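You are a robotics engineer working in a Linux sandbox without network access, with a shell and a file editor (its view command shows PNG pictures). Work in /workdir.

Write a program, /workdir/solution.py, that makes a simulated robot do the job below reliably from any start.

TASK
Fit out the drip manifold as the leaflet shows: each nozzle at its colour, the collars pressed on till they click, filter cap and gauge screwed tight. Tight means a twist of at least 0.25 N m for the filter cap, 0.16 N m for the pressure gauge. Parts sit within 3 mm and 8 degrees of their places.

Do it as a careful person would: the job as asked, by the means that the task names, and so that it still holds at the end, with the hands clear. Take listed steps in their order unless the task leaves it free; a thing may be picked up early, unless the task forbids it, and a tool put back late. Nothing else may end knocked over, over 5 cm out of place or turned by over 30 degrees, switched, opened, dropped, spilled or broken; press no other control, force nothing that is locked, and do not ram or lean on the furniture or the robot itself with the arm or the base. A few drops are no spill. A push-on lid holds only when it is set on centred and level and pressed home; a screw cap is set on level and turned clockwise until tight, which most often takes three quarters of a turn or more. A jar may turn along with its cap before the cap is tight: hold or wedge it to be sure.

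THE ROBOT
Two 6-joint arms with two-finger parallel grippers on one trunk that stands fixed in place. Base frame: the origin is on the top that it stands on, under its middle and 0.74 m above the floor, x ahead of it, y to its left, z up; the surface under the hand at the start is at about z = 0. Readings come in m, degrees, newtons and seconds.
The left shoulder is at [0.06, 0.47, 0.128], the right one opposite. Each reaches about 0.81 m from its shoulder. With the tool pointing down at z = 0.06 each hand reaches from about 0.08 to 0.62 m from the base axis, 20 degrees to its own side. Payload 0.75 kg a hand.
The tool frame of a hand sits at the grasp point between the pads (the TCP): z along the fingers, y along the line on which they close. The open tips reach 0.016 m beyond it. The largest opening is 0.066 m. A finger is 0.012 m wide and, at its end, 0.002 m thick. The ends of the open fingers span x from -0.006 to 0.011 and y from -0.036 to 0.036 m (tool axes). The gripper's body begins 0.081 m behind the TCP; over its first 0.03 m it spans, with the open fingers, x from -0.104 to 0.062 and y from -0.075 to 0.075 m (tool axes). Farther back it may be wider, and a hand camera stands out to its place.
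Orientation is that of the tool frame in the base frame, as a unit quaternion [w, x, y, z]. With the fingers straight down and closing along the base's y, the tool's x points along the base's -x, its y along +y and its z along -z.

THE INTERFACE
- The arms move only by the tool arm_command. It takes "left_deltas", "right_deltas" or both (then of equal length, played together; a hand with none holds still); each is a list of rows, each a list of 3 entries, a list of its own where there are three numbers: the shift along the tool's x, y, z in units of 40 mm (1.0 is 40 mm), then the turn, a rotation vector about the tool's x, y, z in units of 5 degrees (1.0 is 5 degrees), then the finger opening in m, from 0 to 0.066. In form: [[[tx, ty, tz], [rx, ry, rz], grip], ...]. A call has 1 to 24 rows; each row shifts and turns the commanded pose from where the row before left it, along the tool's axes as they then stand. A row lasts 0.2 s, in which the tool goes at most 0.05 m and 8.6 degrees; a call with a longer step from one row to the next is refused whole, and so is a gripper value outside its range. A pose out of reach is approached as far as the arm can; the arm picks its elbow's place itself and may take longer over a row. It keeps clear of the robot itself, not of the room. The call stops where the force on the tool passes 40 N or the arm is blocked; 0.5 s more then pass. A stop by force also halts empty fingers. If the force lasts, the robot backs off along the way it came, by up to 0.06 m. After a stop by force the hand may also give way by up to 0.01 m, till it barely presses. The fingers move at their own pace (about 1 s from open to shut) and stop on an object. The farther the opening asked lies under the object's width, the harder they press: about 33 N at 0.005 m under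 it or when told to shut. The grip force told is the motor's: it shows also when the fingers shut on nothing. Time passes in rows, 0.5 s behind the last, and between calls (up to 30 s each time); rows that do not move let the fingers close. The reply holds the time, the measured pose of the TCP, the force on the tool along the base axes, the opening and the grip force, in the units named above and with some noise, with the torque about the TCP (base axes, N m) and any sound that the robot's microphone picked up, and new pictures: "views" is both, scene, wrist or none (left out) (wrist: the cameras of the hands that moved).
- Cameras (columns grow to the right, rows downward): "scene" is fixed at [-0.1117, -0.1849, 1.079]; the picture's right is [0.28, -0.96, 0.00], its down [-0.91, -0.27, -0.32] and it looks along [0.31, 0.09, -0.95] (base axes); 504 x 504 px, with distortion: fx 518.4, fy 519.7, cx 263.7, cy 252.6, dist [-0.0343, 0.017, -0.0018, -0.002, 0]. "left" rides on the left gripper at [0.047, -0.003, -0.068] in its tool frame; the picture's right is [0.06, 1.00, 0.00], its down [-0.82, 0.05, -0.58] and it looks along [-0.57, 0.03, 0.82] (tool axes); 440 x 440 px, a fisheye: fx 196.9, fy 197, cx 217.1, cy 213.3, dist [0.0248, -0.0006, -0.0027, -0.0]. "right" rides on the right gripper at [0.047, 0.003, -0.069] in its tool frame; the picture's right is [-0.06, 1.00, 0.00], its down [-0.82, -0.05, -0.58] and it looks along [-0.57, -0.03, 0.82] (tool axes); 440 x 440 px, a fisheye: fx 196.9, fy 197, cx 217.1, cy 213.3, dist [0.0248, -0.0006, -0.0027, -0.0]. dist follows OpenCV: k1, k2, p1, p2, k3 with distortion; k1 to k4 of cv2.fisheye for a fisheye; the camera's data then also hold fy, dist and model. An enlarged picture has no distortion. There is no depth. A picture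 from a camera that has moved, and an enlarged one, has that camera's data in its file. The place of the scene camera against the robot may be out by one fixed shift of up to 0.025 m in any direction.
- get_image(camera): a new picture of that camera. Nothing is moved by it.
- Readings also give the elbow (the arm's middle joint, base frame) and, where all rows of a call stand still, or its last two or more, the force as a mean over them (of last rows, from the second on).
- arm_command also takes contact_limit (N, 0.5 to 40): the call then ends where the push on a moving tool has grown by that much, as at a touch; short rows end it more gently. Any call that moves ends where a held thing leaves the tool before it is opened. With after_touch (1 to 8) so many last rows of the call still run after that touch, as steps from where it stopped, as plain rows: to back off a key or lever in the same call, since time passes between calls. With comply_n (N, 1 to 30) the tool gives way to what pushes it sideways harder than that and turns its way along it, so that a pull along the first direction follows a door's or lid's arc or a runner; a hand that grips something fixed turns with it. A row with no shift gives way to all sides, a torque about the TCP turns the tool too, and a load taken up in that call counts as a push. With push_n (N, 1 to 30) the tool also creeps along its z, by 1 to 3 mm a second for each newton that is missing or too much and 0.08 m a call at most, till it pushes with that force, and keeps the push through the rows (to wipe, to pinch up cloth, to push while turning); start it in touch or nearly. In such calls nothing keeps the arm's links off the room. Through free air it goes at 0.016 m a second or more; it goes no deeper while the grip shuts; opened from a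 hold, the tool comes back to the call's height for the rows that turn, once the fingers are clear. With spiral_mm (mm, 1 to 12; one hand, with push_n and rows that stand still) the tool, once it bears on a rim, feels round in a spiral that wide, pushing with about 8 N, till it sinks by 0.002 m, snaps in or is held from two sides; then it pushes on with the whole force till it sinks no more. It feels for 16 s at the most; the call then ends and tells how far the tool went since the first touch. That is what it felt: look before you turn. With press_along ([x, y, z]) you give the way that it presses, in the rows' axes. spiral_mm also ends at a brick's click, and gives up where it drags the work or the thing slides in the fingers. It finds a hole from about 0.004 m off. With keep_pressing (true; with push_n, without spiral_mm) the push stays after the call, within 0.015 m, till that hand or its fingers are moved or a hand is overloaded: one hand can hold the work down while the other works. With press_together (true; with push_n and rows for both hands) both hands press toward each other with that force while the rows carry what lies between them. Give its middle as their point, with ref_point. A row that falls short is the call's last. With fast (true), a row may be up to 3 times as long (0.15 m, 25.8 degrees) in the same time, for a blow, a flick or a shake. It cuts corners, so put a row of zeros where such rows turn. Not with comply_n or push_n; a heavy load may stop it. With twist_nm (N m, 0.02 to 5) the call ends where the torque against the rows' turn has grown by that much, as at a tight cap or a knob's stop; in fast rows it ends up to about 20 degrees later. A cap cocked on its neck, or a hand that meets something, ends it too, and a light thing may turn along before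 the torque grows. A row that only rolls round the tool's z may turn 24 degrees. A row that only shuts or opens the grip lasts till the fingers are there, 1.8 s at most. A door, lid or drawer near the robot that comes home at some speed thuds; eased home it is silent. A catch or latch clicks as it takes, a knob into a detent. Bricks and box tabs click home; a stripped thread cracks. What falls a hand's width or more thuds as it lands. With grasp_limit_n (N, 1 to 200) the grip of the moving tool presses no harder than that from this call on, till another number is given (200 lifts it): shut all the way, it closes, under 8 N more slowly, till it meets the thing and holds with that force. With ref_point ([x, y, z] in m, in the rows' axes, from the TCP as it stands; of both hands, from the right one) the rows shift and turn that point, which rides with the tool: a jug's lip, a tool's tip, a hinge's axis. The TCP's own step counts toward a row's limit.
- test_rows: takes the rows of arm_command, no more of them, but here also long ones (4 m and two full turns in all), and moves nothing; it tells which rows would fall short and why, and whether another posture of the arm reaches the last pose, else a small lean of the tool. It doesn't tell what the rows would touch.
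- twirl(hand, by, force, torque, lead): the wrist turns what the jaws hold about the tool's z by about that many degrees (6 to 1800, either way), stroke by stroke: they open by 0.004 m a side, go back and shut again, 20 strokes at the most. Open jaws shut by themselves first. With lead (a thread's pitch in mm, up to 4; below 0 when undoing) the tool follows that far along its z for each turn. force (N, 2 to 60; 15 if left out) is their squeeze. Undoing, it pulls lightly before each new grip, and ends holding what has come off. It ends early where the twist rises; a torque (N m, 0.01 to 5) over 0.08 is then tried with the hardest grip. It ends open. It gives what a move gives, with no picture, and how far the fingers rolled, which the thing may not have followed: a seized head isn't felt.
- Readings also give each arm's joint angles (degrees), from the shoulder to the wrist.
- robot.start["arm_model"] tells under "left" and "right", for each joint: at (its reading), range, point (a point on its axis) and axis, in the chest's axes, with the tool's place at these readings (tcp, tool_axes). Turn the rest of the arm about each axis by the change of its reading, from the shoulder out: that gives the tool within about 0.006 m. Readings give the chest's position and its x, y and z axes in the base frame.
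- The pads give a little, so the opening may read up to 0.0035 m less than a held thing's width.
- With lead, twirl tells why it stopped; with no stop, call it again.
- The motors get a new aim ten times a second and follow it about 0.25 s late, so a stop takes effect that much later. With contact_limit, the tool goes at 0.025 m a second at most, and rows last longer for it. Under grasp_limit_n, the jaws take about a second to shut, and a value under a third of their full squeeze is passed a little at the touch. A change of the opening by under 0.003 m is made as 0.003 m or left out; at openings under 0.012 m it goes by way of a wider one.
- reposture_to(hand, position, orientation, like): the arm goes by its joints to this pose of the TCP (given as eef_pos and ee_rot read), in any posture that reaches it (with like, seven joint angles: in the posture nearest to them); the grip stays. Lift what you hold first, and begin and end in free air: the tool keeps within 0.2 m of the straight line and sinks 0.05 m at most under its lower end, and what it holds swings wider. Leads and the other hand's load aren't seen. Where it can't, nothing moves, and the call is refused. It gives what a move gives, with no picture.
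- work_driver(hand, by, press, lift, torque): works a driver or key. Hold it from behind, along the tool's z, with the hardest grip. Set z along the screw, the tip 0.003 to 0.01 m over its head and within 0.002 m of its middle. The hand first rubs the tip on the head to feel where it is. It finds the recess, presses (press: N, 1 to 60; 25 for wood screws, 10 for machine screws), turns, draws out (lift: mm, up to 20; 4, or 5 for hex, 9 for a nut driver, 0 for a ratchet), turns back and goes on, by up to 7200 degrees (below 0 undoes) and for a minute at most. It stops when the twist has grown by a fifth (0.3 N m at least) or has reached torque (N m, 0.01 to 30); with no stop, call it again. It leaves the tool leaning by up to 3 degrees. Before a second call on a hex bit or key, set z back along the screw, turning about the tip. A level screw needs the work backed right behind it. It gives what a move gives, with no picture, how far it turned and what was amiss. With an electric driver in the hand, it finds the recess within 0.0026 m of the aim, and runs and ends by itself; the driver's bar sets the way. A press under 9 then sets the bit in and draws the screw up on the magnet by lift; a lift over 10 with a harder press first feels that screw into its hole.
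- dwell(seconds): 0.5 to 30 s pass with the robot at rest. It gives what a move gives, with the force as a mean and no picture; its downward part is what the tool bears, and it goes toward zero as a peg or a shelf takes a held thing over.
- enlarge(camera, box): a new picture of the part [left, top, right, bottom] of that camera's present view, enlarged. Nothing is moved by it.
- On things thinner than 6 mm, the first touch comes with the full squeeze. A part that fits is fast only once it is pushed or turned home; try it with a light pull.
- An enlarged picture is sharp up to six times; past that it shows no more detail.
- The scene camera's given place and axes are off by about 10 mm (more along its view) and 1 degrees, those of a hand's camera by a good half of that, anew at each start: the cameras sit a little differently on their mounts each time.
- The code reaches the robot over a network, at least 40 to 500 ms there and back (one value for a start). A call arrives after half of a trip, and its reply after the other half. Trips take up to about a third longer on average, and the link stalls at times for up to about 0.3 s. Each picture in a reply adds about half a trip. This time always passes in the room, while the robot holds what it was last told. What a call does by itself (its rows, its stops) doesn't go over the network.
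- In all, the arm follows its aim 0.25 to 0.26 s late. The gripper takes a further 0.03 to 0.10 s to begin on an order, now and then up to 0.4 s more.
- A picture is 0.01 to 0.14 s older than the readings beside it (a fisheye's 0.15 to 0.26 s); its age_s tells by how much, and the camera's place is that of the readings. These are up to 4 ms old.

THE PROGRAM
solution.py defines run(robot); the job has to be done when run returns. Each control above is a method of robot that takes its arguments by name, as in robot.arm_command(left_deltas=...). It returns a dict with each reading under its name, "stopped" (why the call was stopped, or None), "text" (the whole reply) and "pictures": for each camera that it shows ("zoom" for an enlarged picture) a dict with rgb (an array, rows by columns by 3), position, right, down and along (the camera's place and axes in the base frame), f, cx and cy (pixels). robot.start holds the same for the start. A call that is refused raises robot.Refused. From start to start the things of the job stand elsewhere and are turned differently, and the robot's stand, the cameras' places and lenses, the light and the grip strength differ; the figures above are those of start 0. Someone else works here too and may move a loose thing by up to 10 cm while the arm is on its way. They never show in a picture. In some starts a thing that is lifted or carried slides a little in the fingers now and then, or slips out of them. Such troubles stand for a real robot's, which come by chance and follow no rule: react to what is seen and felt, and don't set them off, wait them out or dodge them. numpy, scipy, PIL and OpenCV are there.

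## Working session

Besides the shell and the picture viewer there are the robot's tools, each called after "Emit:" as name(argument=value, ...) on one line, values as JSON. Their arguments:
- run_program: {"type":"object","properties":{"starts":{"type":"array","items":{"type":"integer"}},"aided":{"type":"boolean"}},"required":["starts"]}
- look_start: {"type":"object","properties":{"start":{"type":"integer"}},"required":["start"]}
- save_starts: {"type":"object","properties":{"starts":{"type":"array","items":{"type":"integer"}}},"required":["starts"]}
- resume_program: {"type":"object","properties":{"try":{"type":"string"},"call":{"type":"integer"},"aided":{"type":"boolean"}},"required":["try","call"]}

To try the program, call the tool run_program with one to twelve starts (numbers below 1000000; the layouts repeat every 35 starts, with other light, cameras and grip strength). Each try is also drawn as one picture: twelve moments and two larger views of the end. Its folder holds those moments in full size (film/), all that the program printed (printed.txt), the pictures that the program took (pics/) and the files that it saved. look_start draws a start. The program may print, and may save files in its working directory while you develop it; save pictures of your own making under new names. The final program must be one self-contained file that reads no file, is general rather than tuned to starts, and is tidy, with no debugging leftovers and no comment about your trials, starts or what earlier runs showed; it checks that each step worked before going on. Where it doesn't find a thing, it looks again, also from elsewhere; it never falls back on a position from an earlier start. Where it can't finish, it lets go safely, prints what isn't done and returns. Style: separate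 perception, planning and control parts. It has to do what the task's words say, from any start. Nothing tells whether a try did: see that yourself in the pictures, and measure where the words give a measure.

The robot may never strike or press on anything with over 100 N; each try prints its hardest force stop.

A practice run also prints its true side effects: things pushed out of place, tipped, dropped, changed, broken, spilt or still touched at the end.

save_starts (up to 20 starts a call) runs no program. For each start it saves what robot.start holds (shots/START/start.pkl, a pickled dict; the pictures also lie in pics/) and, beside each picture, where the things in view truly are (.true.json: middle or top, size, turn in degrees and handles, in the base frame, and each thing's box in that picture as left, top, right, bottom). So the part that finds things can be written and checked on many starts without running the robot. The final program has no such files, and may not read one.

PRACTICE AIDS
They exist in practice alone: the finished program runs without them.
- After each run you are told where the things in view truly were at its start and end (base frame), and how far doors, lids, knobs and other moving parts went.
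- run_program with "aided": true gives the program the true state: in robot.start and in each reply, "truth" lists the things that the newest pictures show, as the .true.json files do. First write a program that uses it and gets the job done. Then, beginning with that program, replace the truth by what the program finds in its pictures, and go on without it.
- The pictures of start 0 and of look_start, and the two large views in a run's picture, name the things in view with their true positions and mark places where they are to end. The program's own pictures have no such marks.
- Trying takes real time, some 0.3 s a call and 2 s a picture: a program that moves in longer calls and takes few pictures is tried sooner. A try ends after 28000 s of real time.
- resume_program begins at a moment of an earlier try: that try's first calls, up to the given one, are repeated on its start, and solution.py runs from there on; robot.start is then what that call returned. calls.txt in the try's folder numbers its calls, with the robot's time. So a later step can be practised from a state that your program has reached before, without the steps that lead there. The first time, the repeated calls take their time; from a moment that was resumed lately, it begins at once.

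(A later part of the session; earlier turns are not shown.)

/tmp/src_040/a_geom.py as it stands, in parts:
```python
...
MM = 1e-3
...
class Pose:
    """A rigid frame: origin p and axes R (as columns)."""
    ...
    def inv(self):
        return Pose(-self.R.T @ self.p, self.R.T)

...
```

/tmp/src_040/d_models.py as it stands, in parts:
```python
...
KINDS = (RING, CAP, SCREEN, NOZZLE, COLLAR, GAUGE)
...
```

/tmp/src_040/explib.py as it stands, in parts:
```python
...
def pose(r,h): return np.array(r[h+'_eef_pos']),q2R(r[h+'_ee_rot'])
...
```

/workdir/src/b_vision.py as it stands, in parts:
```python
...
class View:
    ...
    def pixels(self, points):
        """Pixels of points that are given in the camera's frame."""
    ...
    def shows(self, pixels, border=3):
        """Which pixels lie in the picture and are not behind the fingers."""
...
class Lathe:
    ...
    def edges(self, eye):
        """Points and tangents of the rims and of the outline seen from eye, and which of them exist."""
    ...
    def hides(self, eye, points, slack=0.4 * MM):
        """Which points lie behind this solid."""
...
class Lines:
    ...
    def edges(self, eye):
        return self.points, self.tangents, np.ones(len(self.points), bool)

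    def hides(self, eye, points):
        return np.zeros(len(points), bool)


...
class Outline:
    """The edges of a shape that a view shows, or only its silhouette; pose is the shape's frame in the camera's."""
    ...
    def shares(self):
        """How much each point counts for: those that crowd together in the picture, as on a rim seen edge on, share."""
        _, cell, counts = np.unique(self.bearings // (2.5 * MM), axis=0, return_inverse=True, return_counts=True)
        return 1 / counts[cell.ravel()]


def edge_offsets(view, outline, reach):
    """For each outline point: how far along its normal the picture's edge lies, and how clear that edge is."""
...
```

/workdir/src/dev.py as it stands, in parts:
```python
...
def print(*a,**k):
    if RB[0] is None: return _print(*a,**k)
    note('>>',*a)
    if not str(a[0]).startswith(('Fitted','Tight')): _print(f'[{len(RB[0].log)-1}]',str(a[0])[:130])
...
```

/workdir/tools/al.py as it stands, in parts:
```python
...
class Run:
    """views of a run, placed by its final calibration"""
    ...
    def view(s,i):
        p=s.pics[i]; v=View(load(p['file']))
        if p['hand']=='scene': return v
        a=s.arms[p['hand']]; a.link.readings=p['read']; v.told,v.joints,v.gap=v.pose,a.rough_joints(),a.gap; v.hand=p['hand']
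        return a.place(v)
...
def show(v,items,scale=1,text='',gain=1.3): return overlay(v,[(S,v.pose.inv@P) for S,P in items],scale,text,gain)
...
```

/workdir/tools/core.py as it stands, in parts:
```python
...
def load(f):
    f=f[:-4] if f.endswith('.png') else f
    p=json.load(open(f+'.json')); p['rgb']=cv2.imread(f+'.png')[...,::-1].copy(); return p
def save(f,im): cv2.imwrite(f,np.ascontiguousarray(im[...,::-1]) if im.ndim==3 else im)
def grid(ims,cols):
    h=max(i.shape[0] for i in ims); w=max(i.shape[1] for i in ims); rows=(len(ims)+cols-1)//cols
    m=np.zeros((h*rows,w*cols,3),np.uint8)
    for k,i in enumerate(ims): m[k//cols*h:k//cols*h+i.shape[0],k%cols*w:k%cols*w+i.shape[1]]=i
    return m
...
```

```bash
cd /workdir/tools && cat > s3.py <<'E'
exec(open('al.py').read())
note=lambda *a:None
rows=sum((pickle.load(open(f,'rb')) for f in sys.argv[1:]),[]); RR={}
for r in rows:
    kind=KINDS[r['kind']]
    if r['sup']<.42 and r['d']>.006 or r['count']<20: r['vis']=r['side']=0; continue
    R=RR.get(r['run']) or RR.setdefault(r['run'],Run(r['run'])); v=R.view(r['i']); P=v.pose.inv@Pose(*r['pose'])
    o=Outline(v,kind.shape,P,(),True); pts,_,keep=kind.shape.edges(P.inv.p); keep=keep.copy(); keep[keep]=~kind.shape.hides(P.inv.p,pts[keep])
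    r['vis']=v.shows(v.pixels(P(pts[keep]))).mean()
    if len(o.points)<6: r['side']=0; continue
    off,clear=edge_offsets(v,o,2); ok=(np.abs(off)<.9)*np.minimum(2*clear,1); w=o.shares()
    out=o.normals*np.sign(((o.pixels-v.pixels(P(kind.middle)))*o.normals).sum(1))[:,None]
    s=[]
    for a in np.arange(12)*np.pi/6:
        m=out@[np.cos(a),np.sin(a)]>.5
        if m.sum()>2: s.append(ok[m]@w[m]/w[m].sum())
    r['side']=min(s); r['sil']=ok@w/w.sum()
pickle.dump(rows,open('/tmp/f_all.pkl','wb'))
f=lambda r:f"{r['run'][-2:]}:{r['call']} s{r['sup']:.2f} n{r['count']} c{r['share']:.2f} v{r['vis']:.2f} sd{r['side']:.2f} t{r['tilt']:.0f}"
for k,kind in enumerate(KINDS):
    T=[r for r in rows if r['kind']==k and r['d']<.006 and r['dt']<12]; F=[r for r in rows if r['kind']==k and not(r['d']<.006 and r['dt']<12)]
    print('==',kind.name,len(T),'true',len(F),'false')
    for key in('sup','share','vis','side'): print('  ',key,np.percentile([r[key] for r in T],[0,5,10,25,50]).round(2))
    print('  weak true:',' | '.join(f(r) for r in sorted(T,key=lambda r:r['sup'])[:4]))
    print('  strong false:',' | '.join(f(r)+f" d{r['d']/MM:.0f}" for r in sorted([r for r in F if r['share']>=kind.tinted and r['count']>=30],key=lambda r:-r['sup'])[:9]))
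    print('  aimed but missed:',' | '.join(f(r)+f" d{r['d']/MM:.0f} a{r['aimed']/MM:.0f}" for r in F if r['aimed']<.015)[:900])
E
python s3.py /tmp/f1.pkl /tmp/f2.pkl
```

```text
== sealing ring 7 true 20 false
   sup [0.67 0.67 0.67 0.69 0.71]
   share [0.79 0.79 0.79 0.86 0.95]
   vis [0.69 0.78 0.88 1.   1.  ]
   side [0.33 0.37 0.42 0.49 0.54]
  weak true: 24:113 s0.67 n135 c0.95 v0.69 sd0.33 t0 | 24:183 s0.68 n196 c0.95 v1.00 sd0.51 t0 | 28:112 s0.70 n198 c0.98 v1.00 sd0.54 t0 | 24:104 s0.71 n194 c0.93 v1.00 sd0.47 t0
  strong false: 29:97 s0.80 n182 c0.86 v1.00 sd0.75 t20 d9 | 24:107 s0.80 n189 c0.77 v1.00 sd0.66 t27 d1 | 26:119 s0.78 n192 c0.94 v1.00 sd0.47 t0 d9 | 26:118 s0.77 n192 c0.92 v1.00 sd0.45 t0 d9 | 29:99 s0.73 n193 c0.97 v1.00 sd0.58 t0 d9 | 29:130 s0.72 n196 c1.00 v1.00 sd0.53 t0 d6 | 26:125 s0.72 n196 c0.98 v1.00 sd0.55 t0 d8 | 29:135 s0.71 n196 c1.00 v1.00 sd0.55 t0 d6 | 26:193 s0.69 n106 c1.00 v0.54 sd0.50 t0 d7
  aimed but missed: 24:107 s0.80 n189 c0.77 v1.00 sd0.66 t27 d1 a4 | 28:159 s0.00 n0 c0.00 v0.00 sd0.00 t0 d8 a7 | 26:118 s0.77 n192 c0.92 v1.00 sd0.45 t0 d9 a15 | 26:119 s0.78 n192 c0.94 v1.00 sd0.47 t0 d9 a14 | 26:125 s0.72 n196 c0.98 v1.00 sd0.55 t0 d8 a14 | 26:193 s0.69 n106 c1.00 v0.54 sd0.50 t0 d7 a5 | 29:99 s0.73 n193 c0.97 v1.00 sd0.58 t0 d9 a13 | 29:130 s0.72 n196 c1.00 v1.00 sd0.53 t0 d6 a6
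== filter cap 8 true 12 false
   sup [0.79 0.81 0.83 0.85 0.87]
   share [0.36 0.44 0.52 0.69 0.79]
   vis [1. 1. 1. 1. 1.]
   side [0.6  0.63 0.65 0.67 0.77]
  weak true: 24:184 s0.79 n126 c0.73 v1.00 sd0.67 t0 | 28:105 s0.84 n130 c0.89 v1.00 sd0.67 t1 | 28:160 s0.85 n124 c0.76 v1.00 sd0.60 t0 | 28:107 s0.87 n130 c0.88 v1.00 sd0.69 t1
  strong false: 29:98 s0.97 n79 c0.85 v0.61 sd0.93 t0 d8 | 26:120 s0.96 n131 c0.76 v1.00 sd0.90 t0 d8 | 29:100 s0.94 n79 c0.85 v0.61 sd0.86 t0 d8 | 26:194 s0.88 n124 c0.52 v1.00 sd0.75 t0 d7 | 26:126 s0.86 n108 c0.42 v0.86 sd0.54 t0 d7 | 24:169 s0.27 n98 c0.44 v0.00 sd0.00 t92 d24
  aimed but missed: 26:126 s0.86 n108 c0.42 v0.86 sd0.54 t0 d7 a14 | 26:194 s0.88 n124 c0.52 v1.00 sd0.75 t0 d7 a14 | 29:100 s0.94 n79 c0.85 v0.61 sd0.86 t0 d8 a14
== filter screen 10 true 161 false
   sup [0.33 0.51 0.68 0.75 0.79]
   share [0.21 0.22 0.24 0.31 0.37]
   vis [0.58 0.58 0.58 0.6  1.  ]
   side [0.03 0.17 0.31 0.68 0.78]
  weak true: 29:91 s0.33 n209 c0.21 v1.00 sd0.03 t1 | 24:95 s0.72 n205 c0.24 v1.00 sd0.35 t0 | 28:106 s0.74 n206 c0.50 v1.00 sd0.73 t0 | 24:100 s0.78 n208 c0.29 v1.00 sd0.85 t0
  strong false: 26:192 s0.83 n199 c0.32 v1.00 sd0.75 t1 d8 | 26:124 s0.76 n190 c0.22 v1.00 sd0.89 t1 d7 | 26:146 s0.50 n101 c0.46 v0.47 sd0.15 t95 d417 | 24:136 s0.49 n124 c0.20 v0.58 sd0.26 t96 d164 | 24:137 s0.49 n124 c0.20 v0.58 sd0.27 t96 d164 | 26:145 s0.42 n122 c0.42 v0.57 sd0.20 t89 d541 | 24:107 s0.38 n215 c0.14 v0.00 sd0.00 t95 d363 | 24:178 s0.38 n149 c0.16 v0.00 sd0.00 t92 d219 | 26:167 s0.37 n100 c0.83 v0.00 sd0.00 t91 d215
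  aimed but missed: 24:168 s0.56 n99 c0.00 v0.46 sd0.00 t98 d25 a15 | 29:74 s0.00 n0 c0.00 v0.00 sd0.00 t0 d7 a7
== nozzle 44 true 18 false
   sup [0.   0.32 0.69 0.78 0.87]
   share [0.   0.63 0.86 0.92 0.95]
   vis [0. 1. 1. 1. 1.]
   side [0.   0.05 0.33 0.6  0.76]
  weak true: 28:138 s0.00 n0 c0.00 v0.00 sd0.00 t0 | 26:155 s0.00 n0 c0.00 v0.00 sd0.00 t0 | 26:75 s0.26 n154 c0.60 v1.00 sd0.03 t0 | 28:137 s0.65 n156 c0.82 v1.00 sd0.63 t0
  strong false: 26:99 s0.84 n164 c0.92 v1.00 sd1.00 t0 d6 | 26:95 s0.84 n164 c0.92 v1.00 sd1.00 t0 d6 | 26:156 s0.82 n152 c0.91 v1.00 sd0.74 t0 d8 | 26:152 s0.46 n153 c0.78 v1.00 sd0.14 t0 d9
  aimed but missed: 24:145 s0.00 n0 c0.00 v0.00 sd0.00 t0 d7 a7 | 26:95 s0.84 n164 c0.92 v1.00 sd1.00 t0 d6 a0 | 26:99 s0.84 n164 c0.92 v1.00 sd1.00 t0 d6 a8 | 26:156 s0.82 n152 c0.91 v1.00 sd0.74 t0 d8 a3
== lock collar 48 true 106 false
   sup [0.69 0.76 0.76 0.79 0.84]
   share [0.64 0.78 0.83 0.88 0.93]
   vis [0.14 0.81 1.   1.   1.  ]
   side [0.47 0.5  0.59 0.65 0.71]
  weak true: 28:81 s0.69 n128 c1.00 v1.00 sd0.61 t0 | 29:75 s0.73 n137 c0.93 v1.00 sd0.69 t0 | 28:147 s0.75 n134 c0.94 v1.00 sd0.69 t0 | 28:84 s0.76 n120 c0.88 v0.81 sd0.47 t0
  strong false: 26:84 s0.84 n146 c0.99 v1.00 sd0.75 t0 d7 | 26:91 s0.81 n146 c0.99 v1.00 sd0.69 t0 d7 | 24:73 s0.66 n41 c0.51 v1.00 sd0.29 t91 d181 | 28:69 s0.60 n140 c0.97 v1.00 sd0.01 t98 d219 | 28:72 s0.59 n140 c0.97 v1.00 sd0.13 t98 d219 | 28:62 s0.57 n140 c0.89 v1.00 sd0.06 t98 d218 | 26:173 s0.49 n140 c0.69 v1.00 sd0.07 t82 d415 | 26:105 s0.48 n140 c0.81 v1.00 sd0.00 t100 d305 | 28:112 s0.42 n140 c0.69 v0.00 sd0.00 t89 d351
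  aimed but missed: 26:84 s0.84 n146 c0.99 v1.00 sd0.75 t0 d7 a14 | 26:89 s0.21 n71 c0.00 v0.00 sd0.00 t89 d19 a8
== pressure gauge 13 true 105 false
   sup [0.56 0.58 0.6  0.66 0.73]
   share [0.35 0.35 0.4  0.64 0.72]
   vis [0.54 0.54 0.63 1.   1.  ]
   side [0.05 0.13 0.18 0.34 0.53]
  weak true: 28:165 s0.56 n158 c0.69 v1.00 sd0.05 t0 | 28:113 s0.59 n143 c0.91 v1.00 sd0.84 t0 | 28:161 s0.64 n176 c0.60 v1.00 sd0.35 t0 | 28:153 s0.66 n156 c0.74 v1.00 sd0.39 t0
  strong false: 26:201 s0.78 n152 c0.70 v1.00 sd0.82 t0 d8 | 28:117 s0.76 n148 c0.69 v1.00 sd0.33 t0 d209 | 26:115 s0.70 n159 c0.68 v1.00 sd0.35 t0 d9 | 29:92 s0.68 n158 c0.62 v1.00 sd0.00 t0 d6 | 29:94 s0.67 n158 c0.60 v1.00 sd0.00 t0 d6 | 24:113 s0.48 n112 c0.71 v0.70 sd0.00 t0 d134 | 24:183 s0.46 n158 c0.68 v1.00 sd0.22 t63 d145 | 29:99 s0.44 n155 c0.68 v1.00 sd0.07 t0 d162 | 24:126 s0.40 n75 c0.40 v0.00 sd0.00 t0 d265
  aimed but missed: 24:97 s0.72 n27 c1.00 v0.16 sd0.22 t83 d4 a7 | 24:191 s0.00 n0 c0.00 v0.00 sd0.00 t0 d11 a10 | 26:115 s0.70 n159 c0.68 v1.00 sd0.35 t0 d9 a4 | 26:201 s0.78 n152 c0.70 v1.00 sd0.82 t0 d8 a9 | 29:92 s0.68 n158 c0.62 v1.00 sd0.00 t0 d6 a11 | 29:94 s0.67 n158 c0.60 v1.00 sd0.00 t0 d6 a9
```

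```bash
cd /workdir/tools && sed -i "s/r\['d'\]<.006/r['d']<.012/g; s/r\['d'\]>.006/r['d']>.012/" s3.py && cat > s4.py <<'E'
# s4.py size cols run:call:kind ... overlays
exec(open('al.py').read())
rows=pickle.load(open('/tmp/f_all.pkl','rb')); RR={}; ims=[]; size=int(sys.argv[1])
for a in sys.argv[3:]:
    s,call,k=a.split(':'); r=next(r for r in rows if r['run'].endswith('start'+s) and r['call']==int(call) and KINDS[r['kind']].name.endswith(k))
    R=RR.get(r['run']) or RR.setdefault(r['run'],Run(r['run']))
    ims.append(cv2.resize(show(R.view(r['i']),[(KINDS[r['kind']].shape,Pose(*r['pose']))],1,a,1.0),(size,size),interpolation=cv2.INTER_AREA))
save('../v/a.png',grid(ims,int(sys.argv[2])))
E
grep -n "def overlay" -A16 core.py; python s4.py 440 3 28:117:gauge 28:165:gauge 29:92:gauge 24:104:ring 24:107:ring 29:91:screen
```

```text
13:def overlay(view,items,scale=1,text='',gain=1.0,mask=True):
14-    im=np.clip(view.rgb*gain,0,255).astype(np.uint8)
15-    if mask: im[view.hidden]=(im[view.hidden]*0.6+[60,0,60]).astype(np.uint8)
16-    im=cv2.resize(im,None,fx=scale,fy=scale,interpolation=cv2.INTER_CUBIC)
17-    for shape,pose in items:
18-        o=Outline(view,shape,pose)
19-        if len(o.points)<2: continue
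20-        off,cl=edge_offsets(view,o,1.5)
21-        for p,a,c in zip(o.pixels,off,cl):
22-            q=tuple(int(v) for v in np.round((p+0.5)*scale-0.5))
23-            cv2.circle(im,q,1 if scale>1.4 else 0,(0,255,0) if abs(a)<0.9 and c>0.25 else (255,0,255),-1)
24-    cv2.putText(im,text,(4,14),0,0.45,(255,255,0),1); return im
25-def mount0(h):
26-    s=1 if h=='left' else -1
27-    u,_,vt=np.linalg.svd(np.array([[0.06*s,0.9982,0],[-0.8168,0.0492*s,-0.5748],[-0.5738,0.0345*s,0.8183]]).T)
28-    return Pose([0.0472,-0.0028*s,-0.0685],u@vt)
29-def bundle(build,m,free,obs,iters=4,reaches=(4,3,2,1.5),prior_sig=3.0,verbose=True):
```

View /workdir/v/a.png

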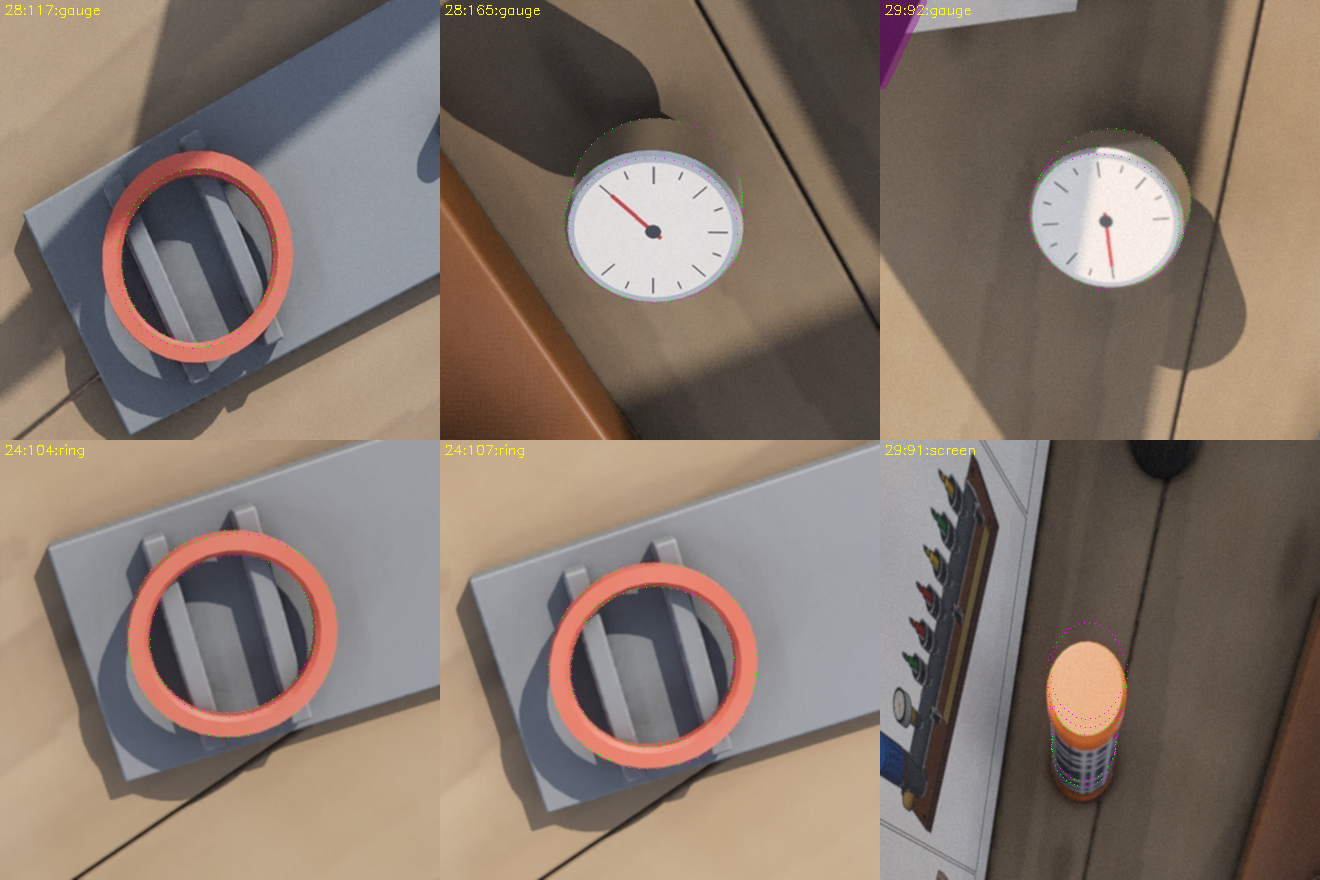

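```bash
cd /workdir/tools && grep -n "best_shift\|shifted_to_edges\|first_good_fit\|best_fit" ../src/[a-i]_*.py | cut -c1-170; grep -n "def best_fit" -A45 ../src/e_parts.py; grep -n "def find_on_seat" -A16 ../src/e_parts.py
```

```text
../src/b_vision.py:260:def best_shift(view, outline, reach, blur=1.5, sigma=None):
../src/e_calib.py:76:def shifted_to_edges(view, shape, pose, reach, blockers=(), blur=1.5, sigma=None):
../src/e_calib.py:82:    shift, score = best_shift(view, outline, reach, blur, sigma)
../src/e_calib.py:91:        guesses.append(shifted_to_edges(wide, MANIFOLD, expected, 25)[0])
../src/e_calib.py:104:    starts = [shifted_to_edges(sight, shape, told.inv.shifted([0, 0, depth]), 0.15 * sight.focal[0])
../src/e_parts.py:69:def best_fit(view, kind, guesses, reach, blockers=(), tries=3):
../src/e_parts.py:74:        swung, score = shifted_to_edges(view, kind.shape, guess, min(reach * scale, 120), blockers,
../src/e_parts.py:85:def first_good_fit(view, kind, likely, others, reach, blockers, sure=0.7):
../src/e_parts.py:87:    fit = best_fit(view, kind, likely, reach, blockers, 2)
../src/e_parts.py:89:        other = best_fit(view, kind, others, reach, blockers, 5)
../src/e_parts.py:112:    fit = first_good_fit(view, kind, likely, guesses, 0.018, blockers)
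../src/e_parts.py:129:    fit = first_good_fit(view, kind, [(view.tool @ taken, information)], slid, 0.004, ())
../src/e_parts.py:149:    fit = first_good_fit(view, kind, [(seat.pose(bench, seat.home), information)],
../src/e_parts.py:161:        shift, score = best_shift(above, outline, 230, 2.0, 1000)
69:def best_fit(view, kind, guesses, reach, blockers=(), tries=3):
70-    """The best fit of a part from some guesses, each a pose and its information, which may be a reach off."""
71-    starts = []
72-    for guess, information in guesses:
73-        scale = view.scale_at(guess(kind.middle))
74-        swung, score = shifted_to_edges(view, kind.shape, guess, min(reach * scale, 120), blockers,
75-                                        max(1.5, round(scale / 2500)))
76-        shift, ray = swung(kind.middle) - guess(kind.middle), unit(swung(kind.middle) - view.pose.p)
77-        pull = information[:3, :3] @ ray
78-        starts.append((score, guess.shifted(shift - ray * (pull @ shift) / (pull @ ray)), guess, information))
79-    fits = [fit_shape([view], kind.shape, start, information, (11, 8, 5, 3, 2.5, 2), blockers, guess, inner)
80-            for _, start, guess, information in sorted(starts, key=lambda start: -start[0])[:tries]
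81-            for inner in (2.5, 99)]
82-    return max(fits, key=lambda fit: fit.support * min(1, fit.count / 30))
83-
84-
85-def first_good_fit(view, kind, likely, others, reach, blockers, sure=0.7):
86-    """Fits the likely guesses, and the others only where the support of those is less than sure."""
87-    fit = best_fit(view, kind, likely, reach, blockers, 2)
88-    if fit.support < sure and others:
89-        other = best_fit(view, kind, others, reach, blockers, 5)
90-        if other.support > fit.support + 0.04:
91-            return other
92-    return fit
93-
94-
95-def resting_guess(pose):
96-    level = abs(pose.axis[2]) > 0.997
97-    if level:
98-        pose = pose_along(pose.p, np.sign(pose.axis[2]) * UP)
99-    return pose, spread([0.02, 0.02, 0.0025 if level else 0.004], 0.7 * DEG if level else 10 * DEG)
100-
101-
102-def recognise(view, kind, colour, eye, point, floors, blockers, last=None):
103-    """The part that a close picture shows where the ray from eye saw its colour at a point, or None.
104-
105-    floors: the heights of what it may rest on. last: its pose at the last look, if it has been seen before.
106-    """
107-    slope = (point - eye) / (point[2] - eye[2])
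108-    guesses = [resting_guess(kind.resting(eye + slope * (floor + height - eye[2]), tilt, heading * DEG))
109-               for floor in floors for tilt, height in kind.rests
110-               for heading in range(0, 360, 15 if np.sin(tilt) > 0.1 else 360)]
111-    likely = [guess for guess in guesses if guess[0].axis[2] > 0.997] if last is None else [resting_guess(last)]
112-    fit = first_good_fit(view, kind, likely, guesses, 0.018, blockers)
113-    thing = Thing(kind, fit.pose, colour)
114-    note("recognise", kind.name, fit.support, fit.count, colour_share(view, thing, blockers), thing.middle / MM, thing.tilt / DEG)  #DEV
142:def find_on_seat(view, seat, bench, blockers):
143-    """The pose of a part that was left on its seat, at home or stuck above it; None where it is not seen there."""
144-    kind, information = seat.kind, spread([1.5 * MM, 1.5 * MM, 2.5 * MM], 4 * DEG)
145-    others = [seat.pose(bench, seat.home + rise * MM) for rise in (3, 6, 9, 13, 17, 22)]
146-    for (rise, tilt, shift), heading in product(COCKED.get(kind, ()), np.arange(0, 360, 20) * DEG):
147-        middle = seat.pose(bench, seat.home).p + about("z", heading) @ at(shift, 0, rise).p
148-        others.append(kind.resting(middle, tilt * DEG, heading))
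149-    fit = first_good_fit(view, kind, [(seat.pose(bench, seat.home), information)],
150-                         [(pose, information) for pose in others], 0.0015, blockers, 1.0 if kind is RING else 0.7)
151-    note("on seat", fit.support, fit.count, seat.pose(bench, seat.home).step_to(fit.pose) / np.repeat([MM, DEG], 3))  #DEV
152-    return fit.pose if fit.support > 0.42 and fit.count > 25 else None
153-
154-
155-def find_block(above):
156-    """The best fit of the nozzle block to a view from above."""
157-    found = []
158-    for yaw in np.arange(0, 180, 4) * DEG:
```

```bash
cd /workdir && ls && wc -l src/* && cat mk.sh && cat src/b_vision.py
```

```text
__pycache__
mk.sh
pics
runs
shots
solution.py
src
start0
tools
v
    96 src/a_geom.py
   324 src/b_vision.py
    80 src/c_kin.py
    32 src/cam.py
   199 src/d_models.py
    61 src/dev.py
   142 src/e_calib.py
   189 src/e_parts.py
    34 src/explib.py
   160 src/f_grasp.py
   199 src/f_plan.py
   318 src/g_servo.py
   229 src/h_job.py
   430 src/i_steps.py
    57 src/x_do.py
    13 src/x_ring.py
    22 src/x_run.py
    33 src/x_s.py
    17 src/x_stir.py
     7 src/x_t.py
    17 src/x_tq.py
  2659 total
#!/bin/bash
# usage: mk.sh [extra files] -> solution.py (dev build);  mk.sh final -> clean build
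cd /workdir/src; F="a_geom.py b_vision.py c_kin.py d_models.py e_calib.py e_parts.py f_plan.py f_grasp.py g_servo.py h_job.py i_steps.py"
if [ "$1" = final ]; then cat $F | grep -v '#DEV$' > ../solution.py; else cat $F dev.py "$@" > ../solution.py; fi; python -m py_compile ../solution.py

# ----------------------------------------------------------------------------
# Perception: cameras, shapes and the fitting of shapes to pictures
# ----------------------------------------------------------------------------

class View:
    """One picture with its lens; pose is the camera's frame."""

    def __init__(self, picture):
        u, _, vt = np.linalg.svd(np.array([picture["right"], picture["down"], picture["along"]], float).T)
        self.pose = Pose(picture["position"], u @ vt)
        self.rgb = np.asarray(picture["rgb"])
        self.focal = np.array([picture["f"], picture.get("fy", picture["f"])], float)
        self.centre = np.array([picture["cx"], picture["cy"]], float)
        self.model = picture.get("model")
        self.k = np.array(picture.get("dist", [0] * 5), float)
        self.smooth = cv2.GaussianBlur(self.rgb.astype(np.float32), (0, 0), 0.7)
        self.hsv = cv2.cvtColor(self.smooth / 255, cv2.COLOR_RGB2HSV)
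        self.hidden = np.zeros(self.rgb.shape[:2], bool)
        self.told = self.joints = self.tool = self.gap = None       # the state of the hand that carried the camera
        self._grain = {}

    def forget(self):
        """Drops what was worked out with the present mask."""
        self._grain = {}

    def pixels(self, points):
        """Pixels of points that are given in the camera's frame."""
        x, y, z = np.moveaxis(np.asarray(points, float), -1, 0)
        k = self.k
        if self.model == "fisheye":
            r = np.hypot(x, y) + 1e-12
            t = np.arctan2(r, z)
            scale = t * self._bend(t * t) / r
            a, b = x * scale, y * scale
        else:
            z = np.maximum(z, 1e-3)
            a, b = x / z, y / z
            if self.model:
                r2 = np.minimum(a * a + b * b, 2.0)
                scale = 1 + r2 * (k[0] + r2 * (k[1] + r2 * k[4]))
                a, b = (a * scale + 2 * k[2] * a * b + k[3] * (r2 + 2 * a * a),
                        b * scale + k[2] * (r2 + 2 * b * b) + 2 * k[3] * a * b)
        return np.stack([a, b], -1) * self.focal + self.centre

    def _bend(self, t2):
        k = self.k
        return 1 + t2 * (k[0] + t2 * (k[1] + t2 * (k[2] + t2 * k[3])))

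    def rays(self, pixels):
        """Unit directions, in the camera's frame, of pixels."""
        flat = (np.asarray(pixels, float) - self.centre) / self.focal
        if self.model == "fisheye":
            r = np.linalg.norm(flat, axis=-1, keepdims=True) + 1e-12
            t = r
            for _ in range(6):
                t = r / self._bend(t * t)
            return np.concatenate([flat * np.sin(t) / r, np.cos(t)], -1)
        ray = np.concatenate([flat, np.ones_like(flat[..., :1])], -1)
        for _ in range(5 if self.model else 0):
            ray[..., :2] += flat - (self.pixels(ray) - self.centre) / self.focal
        return unit(ray)

    def project(self, points):
        return self.pixels(self.pose.inv(points))

    def at_height(self, pixels, height):
        """Where the rays of pixels meet a level plane; those that never do end far away."""
        rays = self.rays(pixels) @ self.pose.R.T
        return self.pose.p + rays * (height - self.pose.p[2]) / np.minimum(rays[..., 2:], -0.02)

    def scale_at(self, point):
        """Pixels a metre, across the line of sight, at a point."""
        ahead = self.pose.inv(point)
        across = turn_between(UP, ahead).T[:2] * 1e-4
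        return np.sqrt(abs(np.linalg.det(self.pixels(ahead + across) - self.pixels(ahead)))) / 1e-4

    def placed(self, pose):
        """The same picture with its camera at another pose."""
        other = copy.copy(self)
        other.pose = pose
        return other

    def unmasked(self):
        """The same picture with the fingers counted in."""
        other = copy.copy(self)
        other.hidden = np.zeros_like(self.hidden)
        other.forget()
        return other

    def shows(self, pixels, border=3):
        """Which pixels lie in the picture and are not behind the fingers."""
        height, width = self.hidden.shape
        u, v = pixels[..., 0], pixels[..., 1]
        inside = (u >= border) & (v >= border) & (u < width - border) & (v < height - border)
        if self.model == "fisheye":
            inside &= np.linalg.norm(pixels - self.centre, axis=-1) < 0.5 * width
        return inside & ~self.hidden[np.clip(v, 0, height - 1).astype(int), np.clip(u, 0, width - 1).astype(int)]

    def colours(self, pixels):
        flat = np.asarray(pixels, np.float32).reshape(-1, pixels.shape[-2], 2)
        found = cv2.remap(self.smooth, flat[..., 0], flat[..., 1], cv2.INTER_LINEAR, borderMode=cv2.BORDER_REPLICATE)
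        return found.reshape(pixels.shape[:-1] + (3,))

    def grain(self, blur):
        """Cosine and sine of twice the edges' direction, fading out where there is no edge."""
        if blur not in self._grain:
            level = cv2.GaussianBlur(self.smooth.mean(-1), (0, 0), 3) + 25
            gx = cv2.Sobel(self.smooth, cv2.CV_32F, 1, 0) / 8
            gy = cv2.Sobel(self.smooth, cv2.CV_32F, 0, 1) / 8
            xx, xy, yy = (gx * gx).sum(-1), (gx * gy).sum(-1), (gy * gy).sum(-1)
            norm = xx + yy + (0.045 * level) ** 2
            field = np.dstack([(xx - yy) / norm, 2 * xy / norm]) * ~self.hidden[..., None]
            self._grain[blur] = cv2.GaussianBlur(field.astype(np.float32), (0, 0), blur)
        return self._grain[blur]


class Lathe:
    """A solid of revolution. Its profile, (radius, height) in mm, runs upward on the outside."""

    def __init__(self, profile, rims=None, walls=None, pose=Pose(), around=48):
        self.profile = np.array(profile, float) * MM
        self.pose = pose
        count = len(self.profile)
        rises = np.diff(self.profile[:, 1]) > 0
        self.rims = [i for i in range(count) if self.profile[i, 0] > 0] if rims is None else rims
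        self.walls = [i for i in range(count - 1) if rises[i]] if walls is None else walls
        self.shares = [(np.arange(n) + 0.5) / n for n in
                       (int(np.clip(np.ptp(self.profile[i:i + 2, 1]) / (1.5 * MM), 1, 16)) for i in self.walls)]
        angles = (np.arange(around) + 0.5) * 2 * np.pi / around
        self.circle = np.c_[np.cos(angles), np.sin(angles), 0 * angles]

    def edges(self, eye):
        """Points and tangents of the rims and of the outline seen from eye, and which of them exist."""
        eye = self.pose.inv(eye)
        points = [self.circle * self.profile[i, 0] + UP * self.profile[i, 1] for i in self.rims]
        tangents = [np.cross(UP, self.circle)] * len(self.rims)
        exists = [np.ones(len(self.circle), bool)] * len(self.rims)
        for i, share in zip(self.walls, self.shares):
            (r0, z0), (r1, z1) = self.profile[i:i + 2]
            cosine = (r0 - (r1 - r0) / (z1 - z0) * (z0 - eye[2])) / (np.hypot(eye[0], eye[1]) + 1e-9)
            for side in (-1, 1):
                angle = np.arctan2(eye[1], eye[0]) + side * np.arccos(np.clip(cosine, -1, 1))
                out = np.array([np.cos(angle), np.sin(angle), 0])
                along = out * (r1 - r0) + UP * (z1 - z0)
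                points.append(out * r0 + UP * z0 + share[:, None] * along)
                tangents.append(np.tile(unit(along), (len(share), 1)))
                exists.append(np.full(len(share), abs(cosine) < 1))
        if not points:
            return np.zeros((0, 3)), np.zeros((0, 3)), np.zeros(0, bool)
        return self.pose(np.vstack(points)), np.vstack(tangents) @ self.pose.R.T, np.concatenate(exists)

    def hides(self, eye, points, slack=0.4 * MM):
        """Which points lie behind this solid."""
        start = self.pose.inv(points)
        way = self.pose.inv(eye) - start
        length = np.linalg.norm(way, axis=1, keepdims=True)
        way = way / length
        (r0, z0), (r1, z1) = self.profile[:-1].T, self.profile[1:].T
        r0, r1 = r0 - 0.02 * MM, r1 - 0.02 * MM
        flat = np.abs(z1 - z0) < 1e-9
        pz, wz = start[:, 2:], way[:, 2:] + 1e-12
        a = (way[:, :2] ** 2).sum(1, keepdims=True)
        b = (way[:, :2] * start[:, :2]).sum(1, keepdims=True)
        c = (start[:, :2] ** 2).sum(1, keepdims=True)
        t = (z0 - pz) / wz
        radius = np.sqrt(np.abs(a * t * t + 2 * b * t + c))
        hit = flat & (t > slack) & (t < length) & (radius >= np.minimum(r0, r1)) & (radius <= np.maximum(r0, r1))
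        slope = (r1 - r0) / np.where(flat, 1, z1 - z0)
        base, rate = r0 + slope * (pz - z0), slope * wz
        qa, qb, qc = a - rate ** 2 + 1e-12, b - base * rate, c - base ** 2
        square = qb * qb - qa * qc
        for side in (-1, 1):
            t = (-qb + side * np.sqrt(np.abs(square))) / qa
            z = pz + t * wz
            hit |= (~flat & (square > 0) & (t > slack) & (t < length)
                    & (z >= np.minimum(z0, z1)) & (z <= np.maximum(z0, z1)))
        return hit.any(1)


class Lines:
    """Straight edges, each a pair of points in mm."""

    def __init__(self, pairs, spacing=3.0):
        points, tangents = [], []
        for a, b in np.array(pairs, float):
            count = max(2, int(round(np.linalg.norm(b - a) / spacing)))
            points.append((a + (np.arange(count)[:, None] + 0.5) / count * (b - a)) * MM)
            tangents.append(np.tile(unit(b - a), (count, 1)))
        self.points, self.tangents = np.vstack(points), np.vstack(tangents)

    def edges(self, eye):
        return self.points, self.tangents, np.ones(len(self.points), bool)

    def hides(self, eye, points):
        return np.zeros(len(points), bool)


class Shape:
    """A rigid thing made of Lathe and Lines pieces."""

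    def __init__(self, *pieces):
        self.pieces = pieces

    def edges(self, eye):
        return [np.concatenate(part) for part in zip(*(piece.edges(eye) for piece in self.pieces))]

    def hides(self, eye, points):
        return np.any([piece.hides(eye, points) for piece in self.pieces], 0)


class Outline:
    """The edges of a shape that a view shows, or only its silhouette; pose is the shape's frame in the camera's."""

    def __init__(self, view, shape, pose, blockers=(), silhouette=False):
        eye = pose.inv.p
        points, tangents, keep = shape.edges(eye)
        ahead = pose(points)
        keep = keep & view.shows(view.pixels(ahead)) & (ahead[:, 2] > 0.01)
        keep[keep] = ~shape.hides(eye, points[keep])
        for other, place in blockers:
            keep[keep] = ~other.hides(place.inv.p, place.inv(ahead[keep]))
        if silhouette:
            sight = points[keep] - eye
            beside = 0.25 * MM * unit(np.cross(sight, tangents[keep]))
            keep[keep] = ~(shape.hides(eye, eye + 3 * (sight + beside)) & shape.hides(eye, eye + 3 * (sight - beside)))
        self.keep, self.points = keep, points[keep]
        self.pixels = view.pixels(ahead[keep])
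        along = unit(view.pixels(pose(self.points + 1e-4 * tangents[keep])) - self.pixels)
        self.normals = along[:, ::-1] * [1, -1]
        self.bearings = unit(ahead[keep]) * np.linalg.norm(pose.p)

    def shares(self):
        """How much each point counts for: those that crowd together in the picture, as on a rim seen edge on, share."""
        _, cell, counts = np.unique(self.bearings // (2.5 * MM), axis=0, return_inverse=True, return_counts=True)
        return 1 / counts[cell.ravel()]


def edge_offsets(view, outline, reach):
    """For each outline point: how far along its normal the picture's edge lies, and how clear that edge is."""
    steps = np.arange(-np.ceil(reach) - 2, np.ceil(reach) + 2.1, 0.5)
    line = outline.pixels[:, None] + steps[None, :, None] * outline.normals[:, None]
    side = outline.normals[:, None, ::-1] * [1.2, -1.2]
    left, middle, right = view.colours(line + side), view.colours(line), view.colours(line - side)
    colour = (left + middle + right) / 3
    level = colour.mean(-1)[:, 1:-1] + 25
    across = np.linalg.norm(colour[:, 2:] - colour[:, :-2], axis=-1)
    lengthwise = np.linalg.norm(left - right, axis=-1)[:, 1:-1] / 2.4
    before, here, after = across[:, :-2], across[:, 1:-1], across[:, 2:]
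    strength = (np.maximum(across - 1.5 * lengthwise, 0) / level)[:, 1:-1]
    at = steps[2:-2]
    merit = (np.sqrt(np.minimum(strength, 0.25)) * np.exp(-0.5 * (at / (0.6 * reach)) ** 2)
             * ((here > before) & (here >= after)) * view.shows(line[:, 2:-2], 1))
    best = (np.arange(len(merit)), merit.argmax(1))
    fine = 0.25 * (after[best] - before[best]) / (2 * here[best] - before[best] - after[best] + 1e-6)
    clear = np.clip((strength[best] - 0.008) / 0.035, 0, 1) * (merit[best] > 0)
    return at[best[1]] + np.clip(fine, -0.5, 0.5), clear


def best_shift(view, outline, reach, blur=1.5, sigma=None):
    """The shift of an outline, in pixels, that lays it best on the picture's edges, and its score."""
    reach = int(np.ceil(reach))
    field = cv2.copyMakeBorder(view.grain(blur), reach, reach, reach, reach, cv2.BORDER_CONSTANT)
    spots = np.round(outline.pixels).astype(int)
    low, high = spots.min(0), spots.max(0)
    stamp = np.zeros((high[1] - low[1] + 1, high[0] - low[0] + 1, 2), np.float32)
    nx, ny = outline.normals.T
    np.add.at(stamp, (spots[:, 1] - low[1], spots[:, 0] - low[0]), np.c_[nx * nx - ny * ny, 2 * nx * ny])
    window = field[low[1]:high[1] + 2 * reach + 1, low[0]:high[0] + 2 * reach + 1]
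    score = cv2.matchTemplate(window, stamp, cv2.TM_CCORR) / len(spots)
    grid = np.arange(-reach, reach + 1.0)
    favour = np.exp(-0.5 * (grid[:, None] ** 2 + grid ** 2) / (sigma or 2 * reach) ** 2)
    row, column = np.unravel_index((score * favour).argmax(), score.shape)
    return np.array([grid[column], grid[row]]), float(score[row, column])


class Fit:
    """A fitted pose, its covariance (shift, turn), and the share of the outline that found an edge."""

    def __init__(self, pose, covariance, support, count):
        self.pose, self.covariance, self.support, self.count = pose, covariance, support, count


def fit_shape(views, shape, start, information, reaches=(8, 5, 3, 2, 1.5), blockers=(), prior=None, inner=99):
    """Fits a shape's pose to the edges in some views, looking for them within each reach, in pixels, in turn.

    Blockers are (shape, pose) pairs that may hide it. Edges within its silhouette count from the reach inner down.
    """
    pose, prior = start, prior or start
    for reach in reaches:
        found = []
        for view in views:
            back = view.pose.inv
            outline = Outline(view, shape, back @ pose, [(other, back @ place) for other, place in blockers],
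                              reach > inner)
            if len(outline.points) > 5:
                offset, clear = edge_offsets(view, outline, reach)
                found.append((view, back, outline, outline.pixels + offset[:, None] * outline.normals, clear))
        if not found:
            return Fit(pose, np.linalg.inv(information), 0.0, 0)
        for _ in range(3):
            slopes, misses = [], []
            for view, back, outline, target, _ in found:
                points = pose(outline.points)
                pixels = view.pixels(back(points))
                push = np.stack([((view.pixels(back(points + 1e-5 * e)) - pixels) * outline.normals).sum(1) / 1e-5
                                 for e in np.eye(3)], 1)
                slopes.append(np.c_[push, np.cross(points - pose.p, push)])
                misses.append(((target - pixels) * outline.normals).sum(1))
            slope, miss = np.vstack(slopes), np.concatenate(misses)
            clear = np.concatenate([item[-1] for item in found])
            scale = max(0.3 * reach, 0.45)
            weight = clear / (1 + (miss / scale) ** 2) ** 2 / (scale ** 2 * max(4.0, len(miss) / 40))
            normal = slope.T @ (weight[:, None] * slope) + information
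            pose = pose.nudged(np.linalg.solve(normal, slope.T @ (weight * miss) + information @ pose.step_to(prior)))
    agrees = (np.abs(miss) < 0.9) * np.minimum(2 * clear, 1)
    shares = np.concatenate([outline.shares() for _, _, outline, _, _ in found])
    return Fit(pose, np.linalg.inv(normal), float(agrees @ shares / shares.sum()), len(miss))


def spread(shift, tilt):
    """Information matrix of a pose from its standard deviations, one or three for each part."""
    return np.diag(1 / np.r_[np.broadcast_to(shift, 3), np.broadcast_to(tilt, 3)] ** 2)
```

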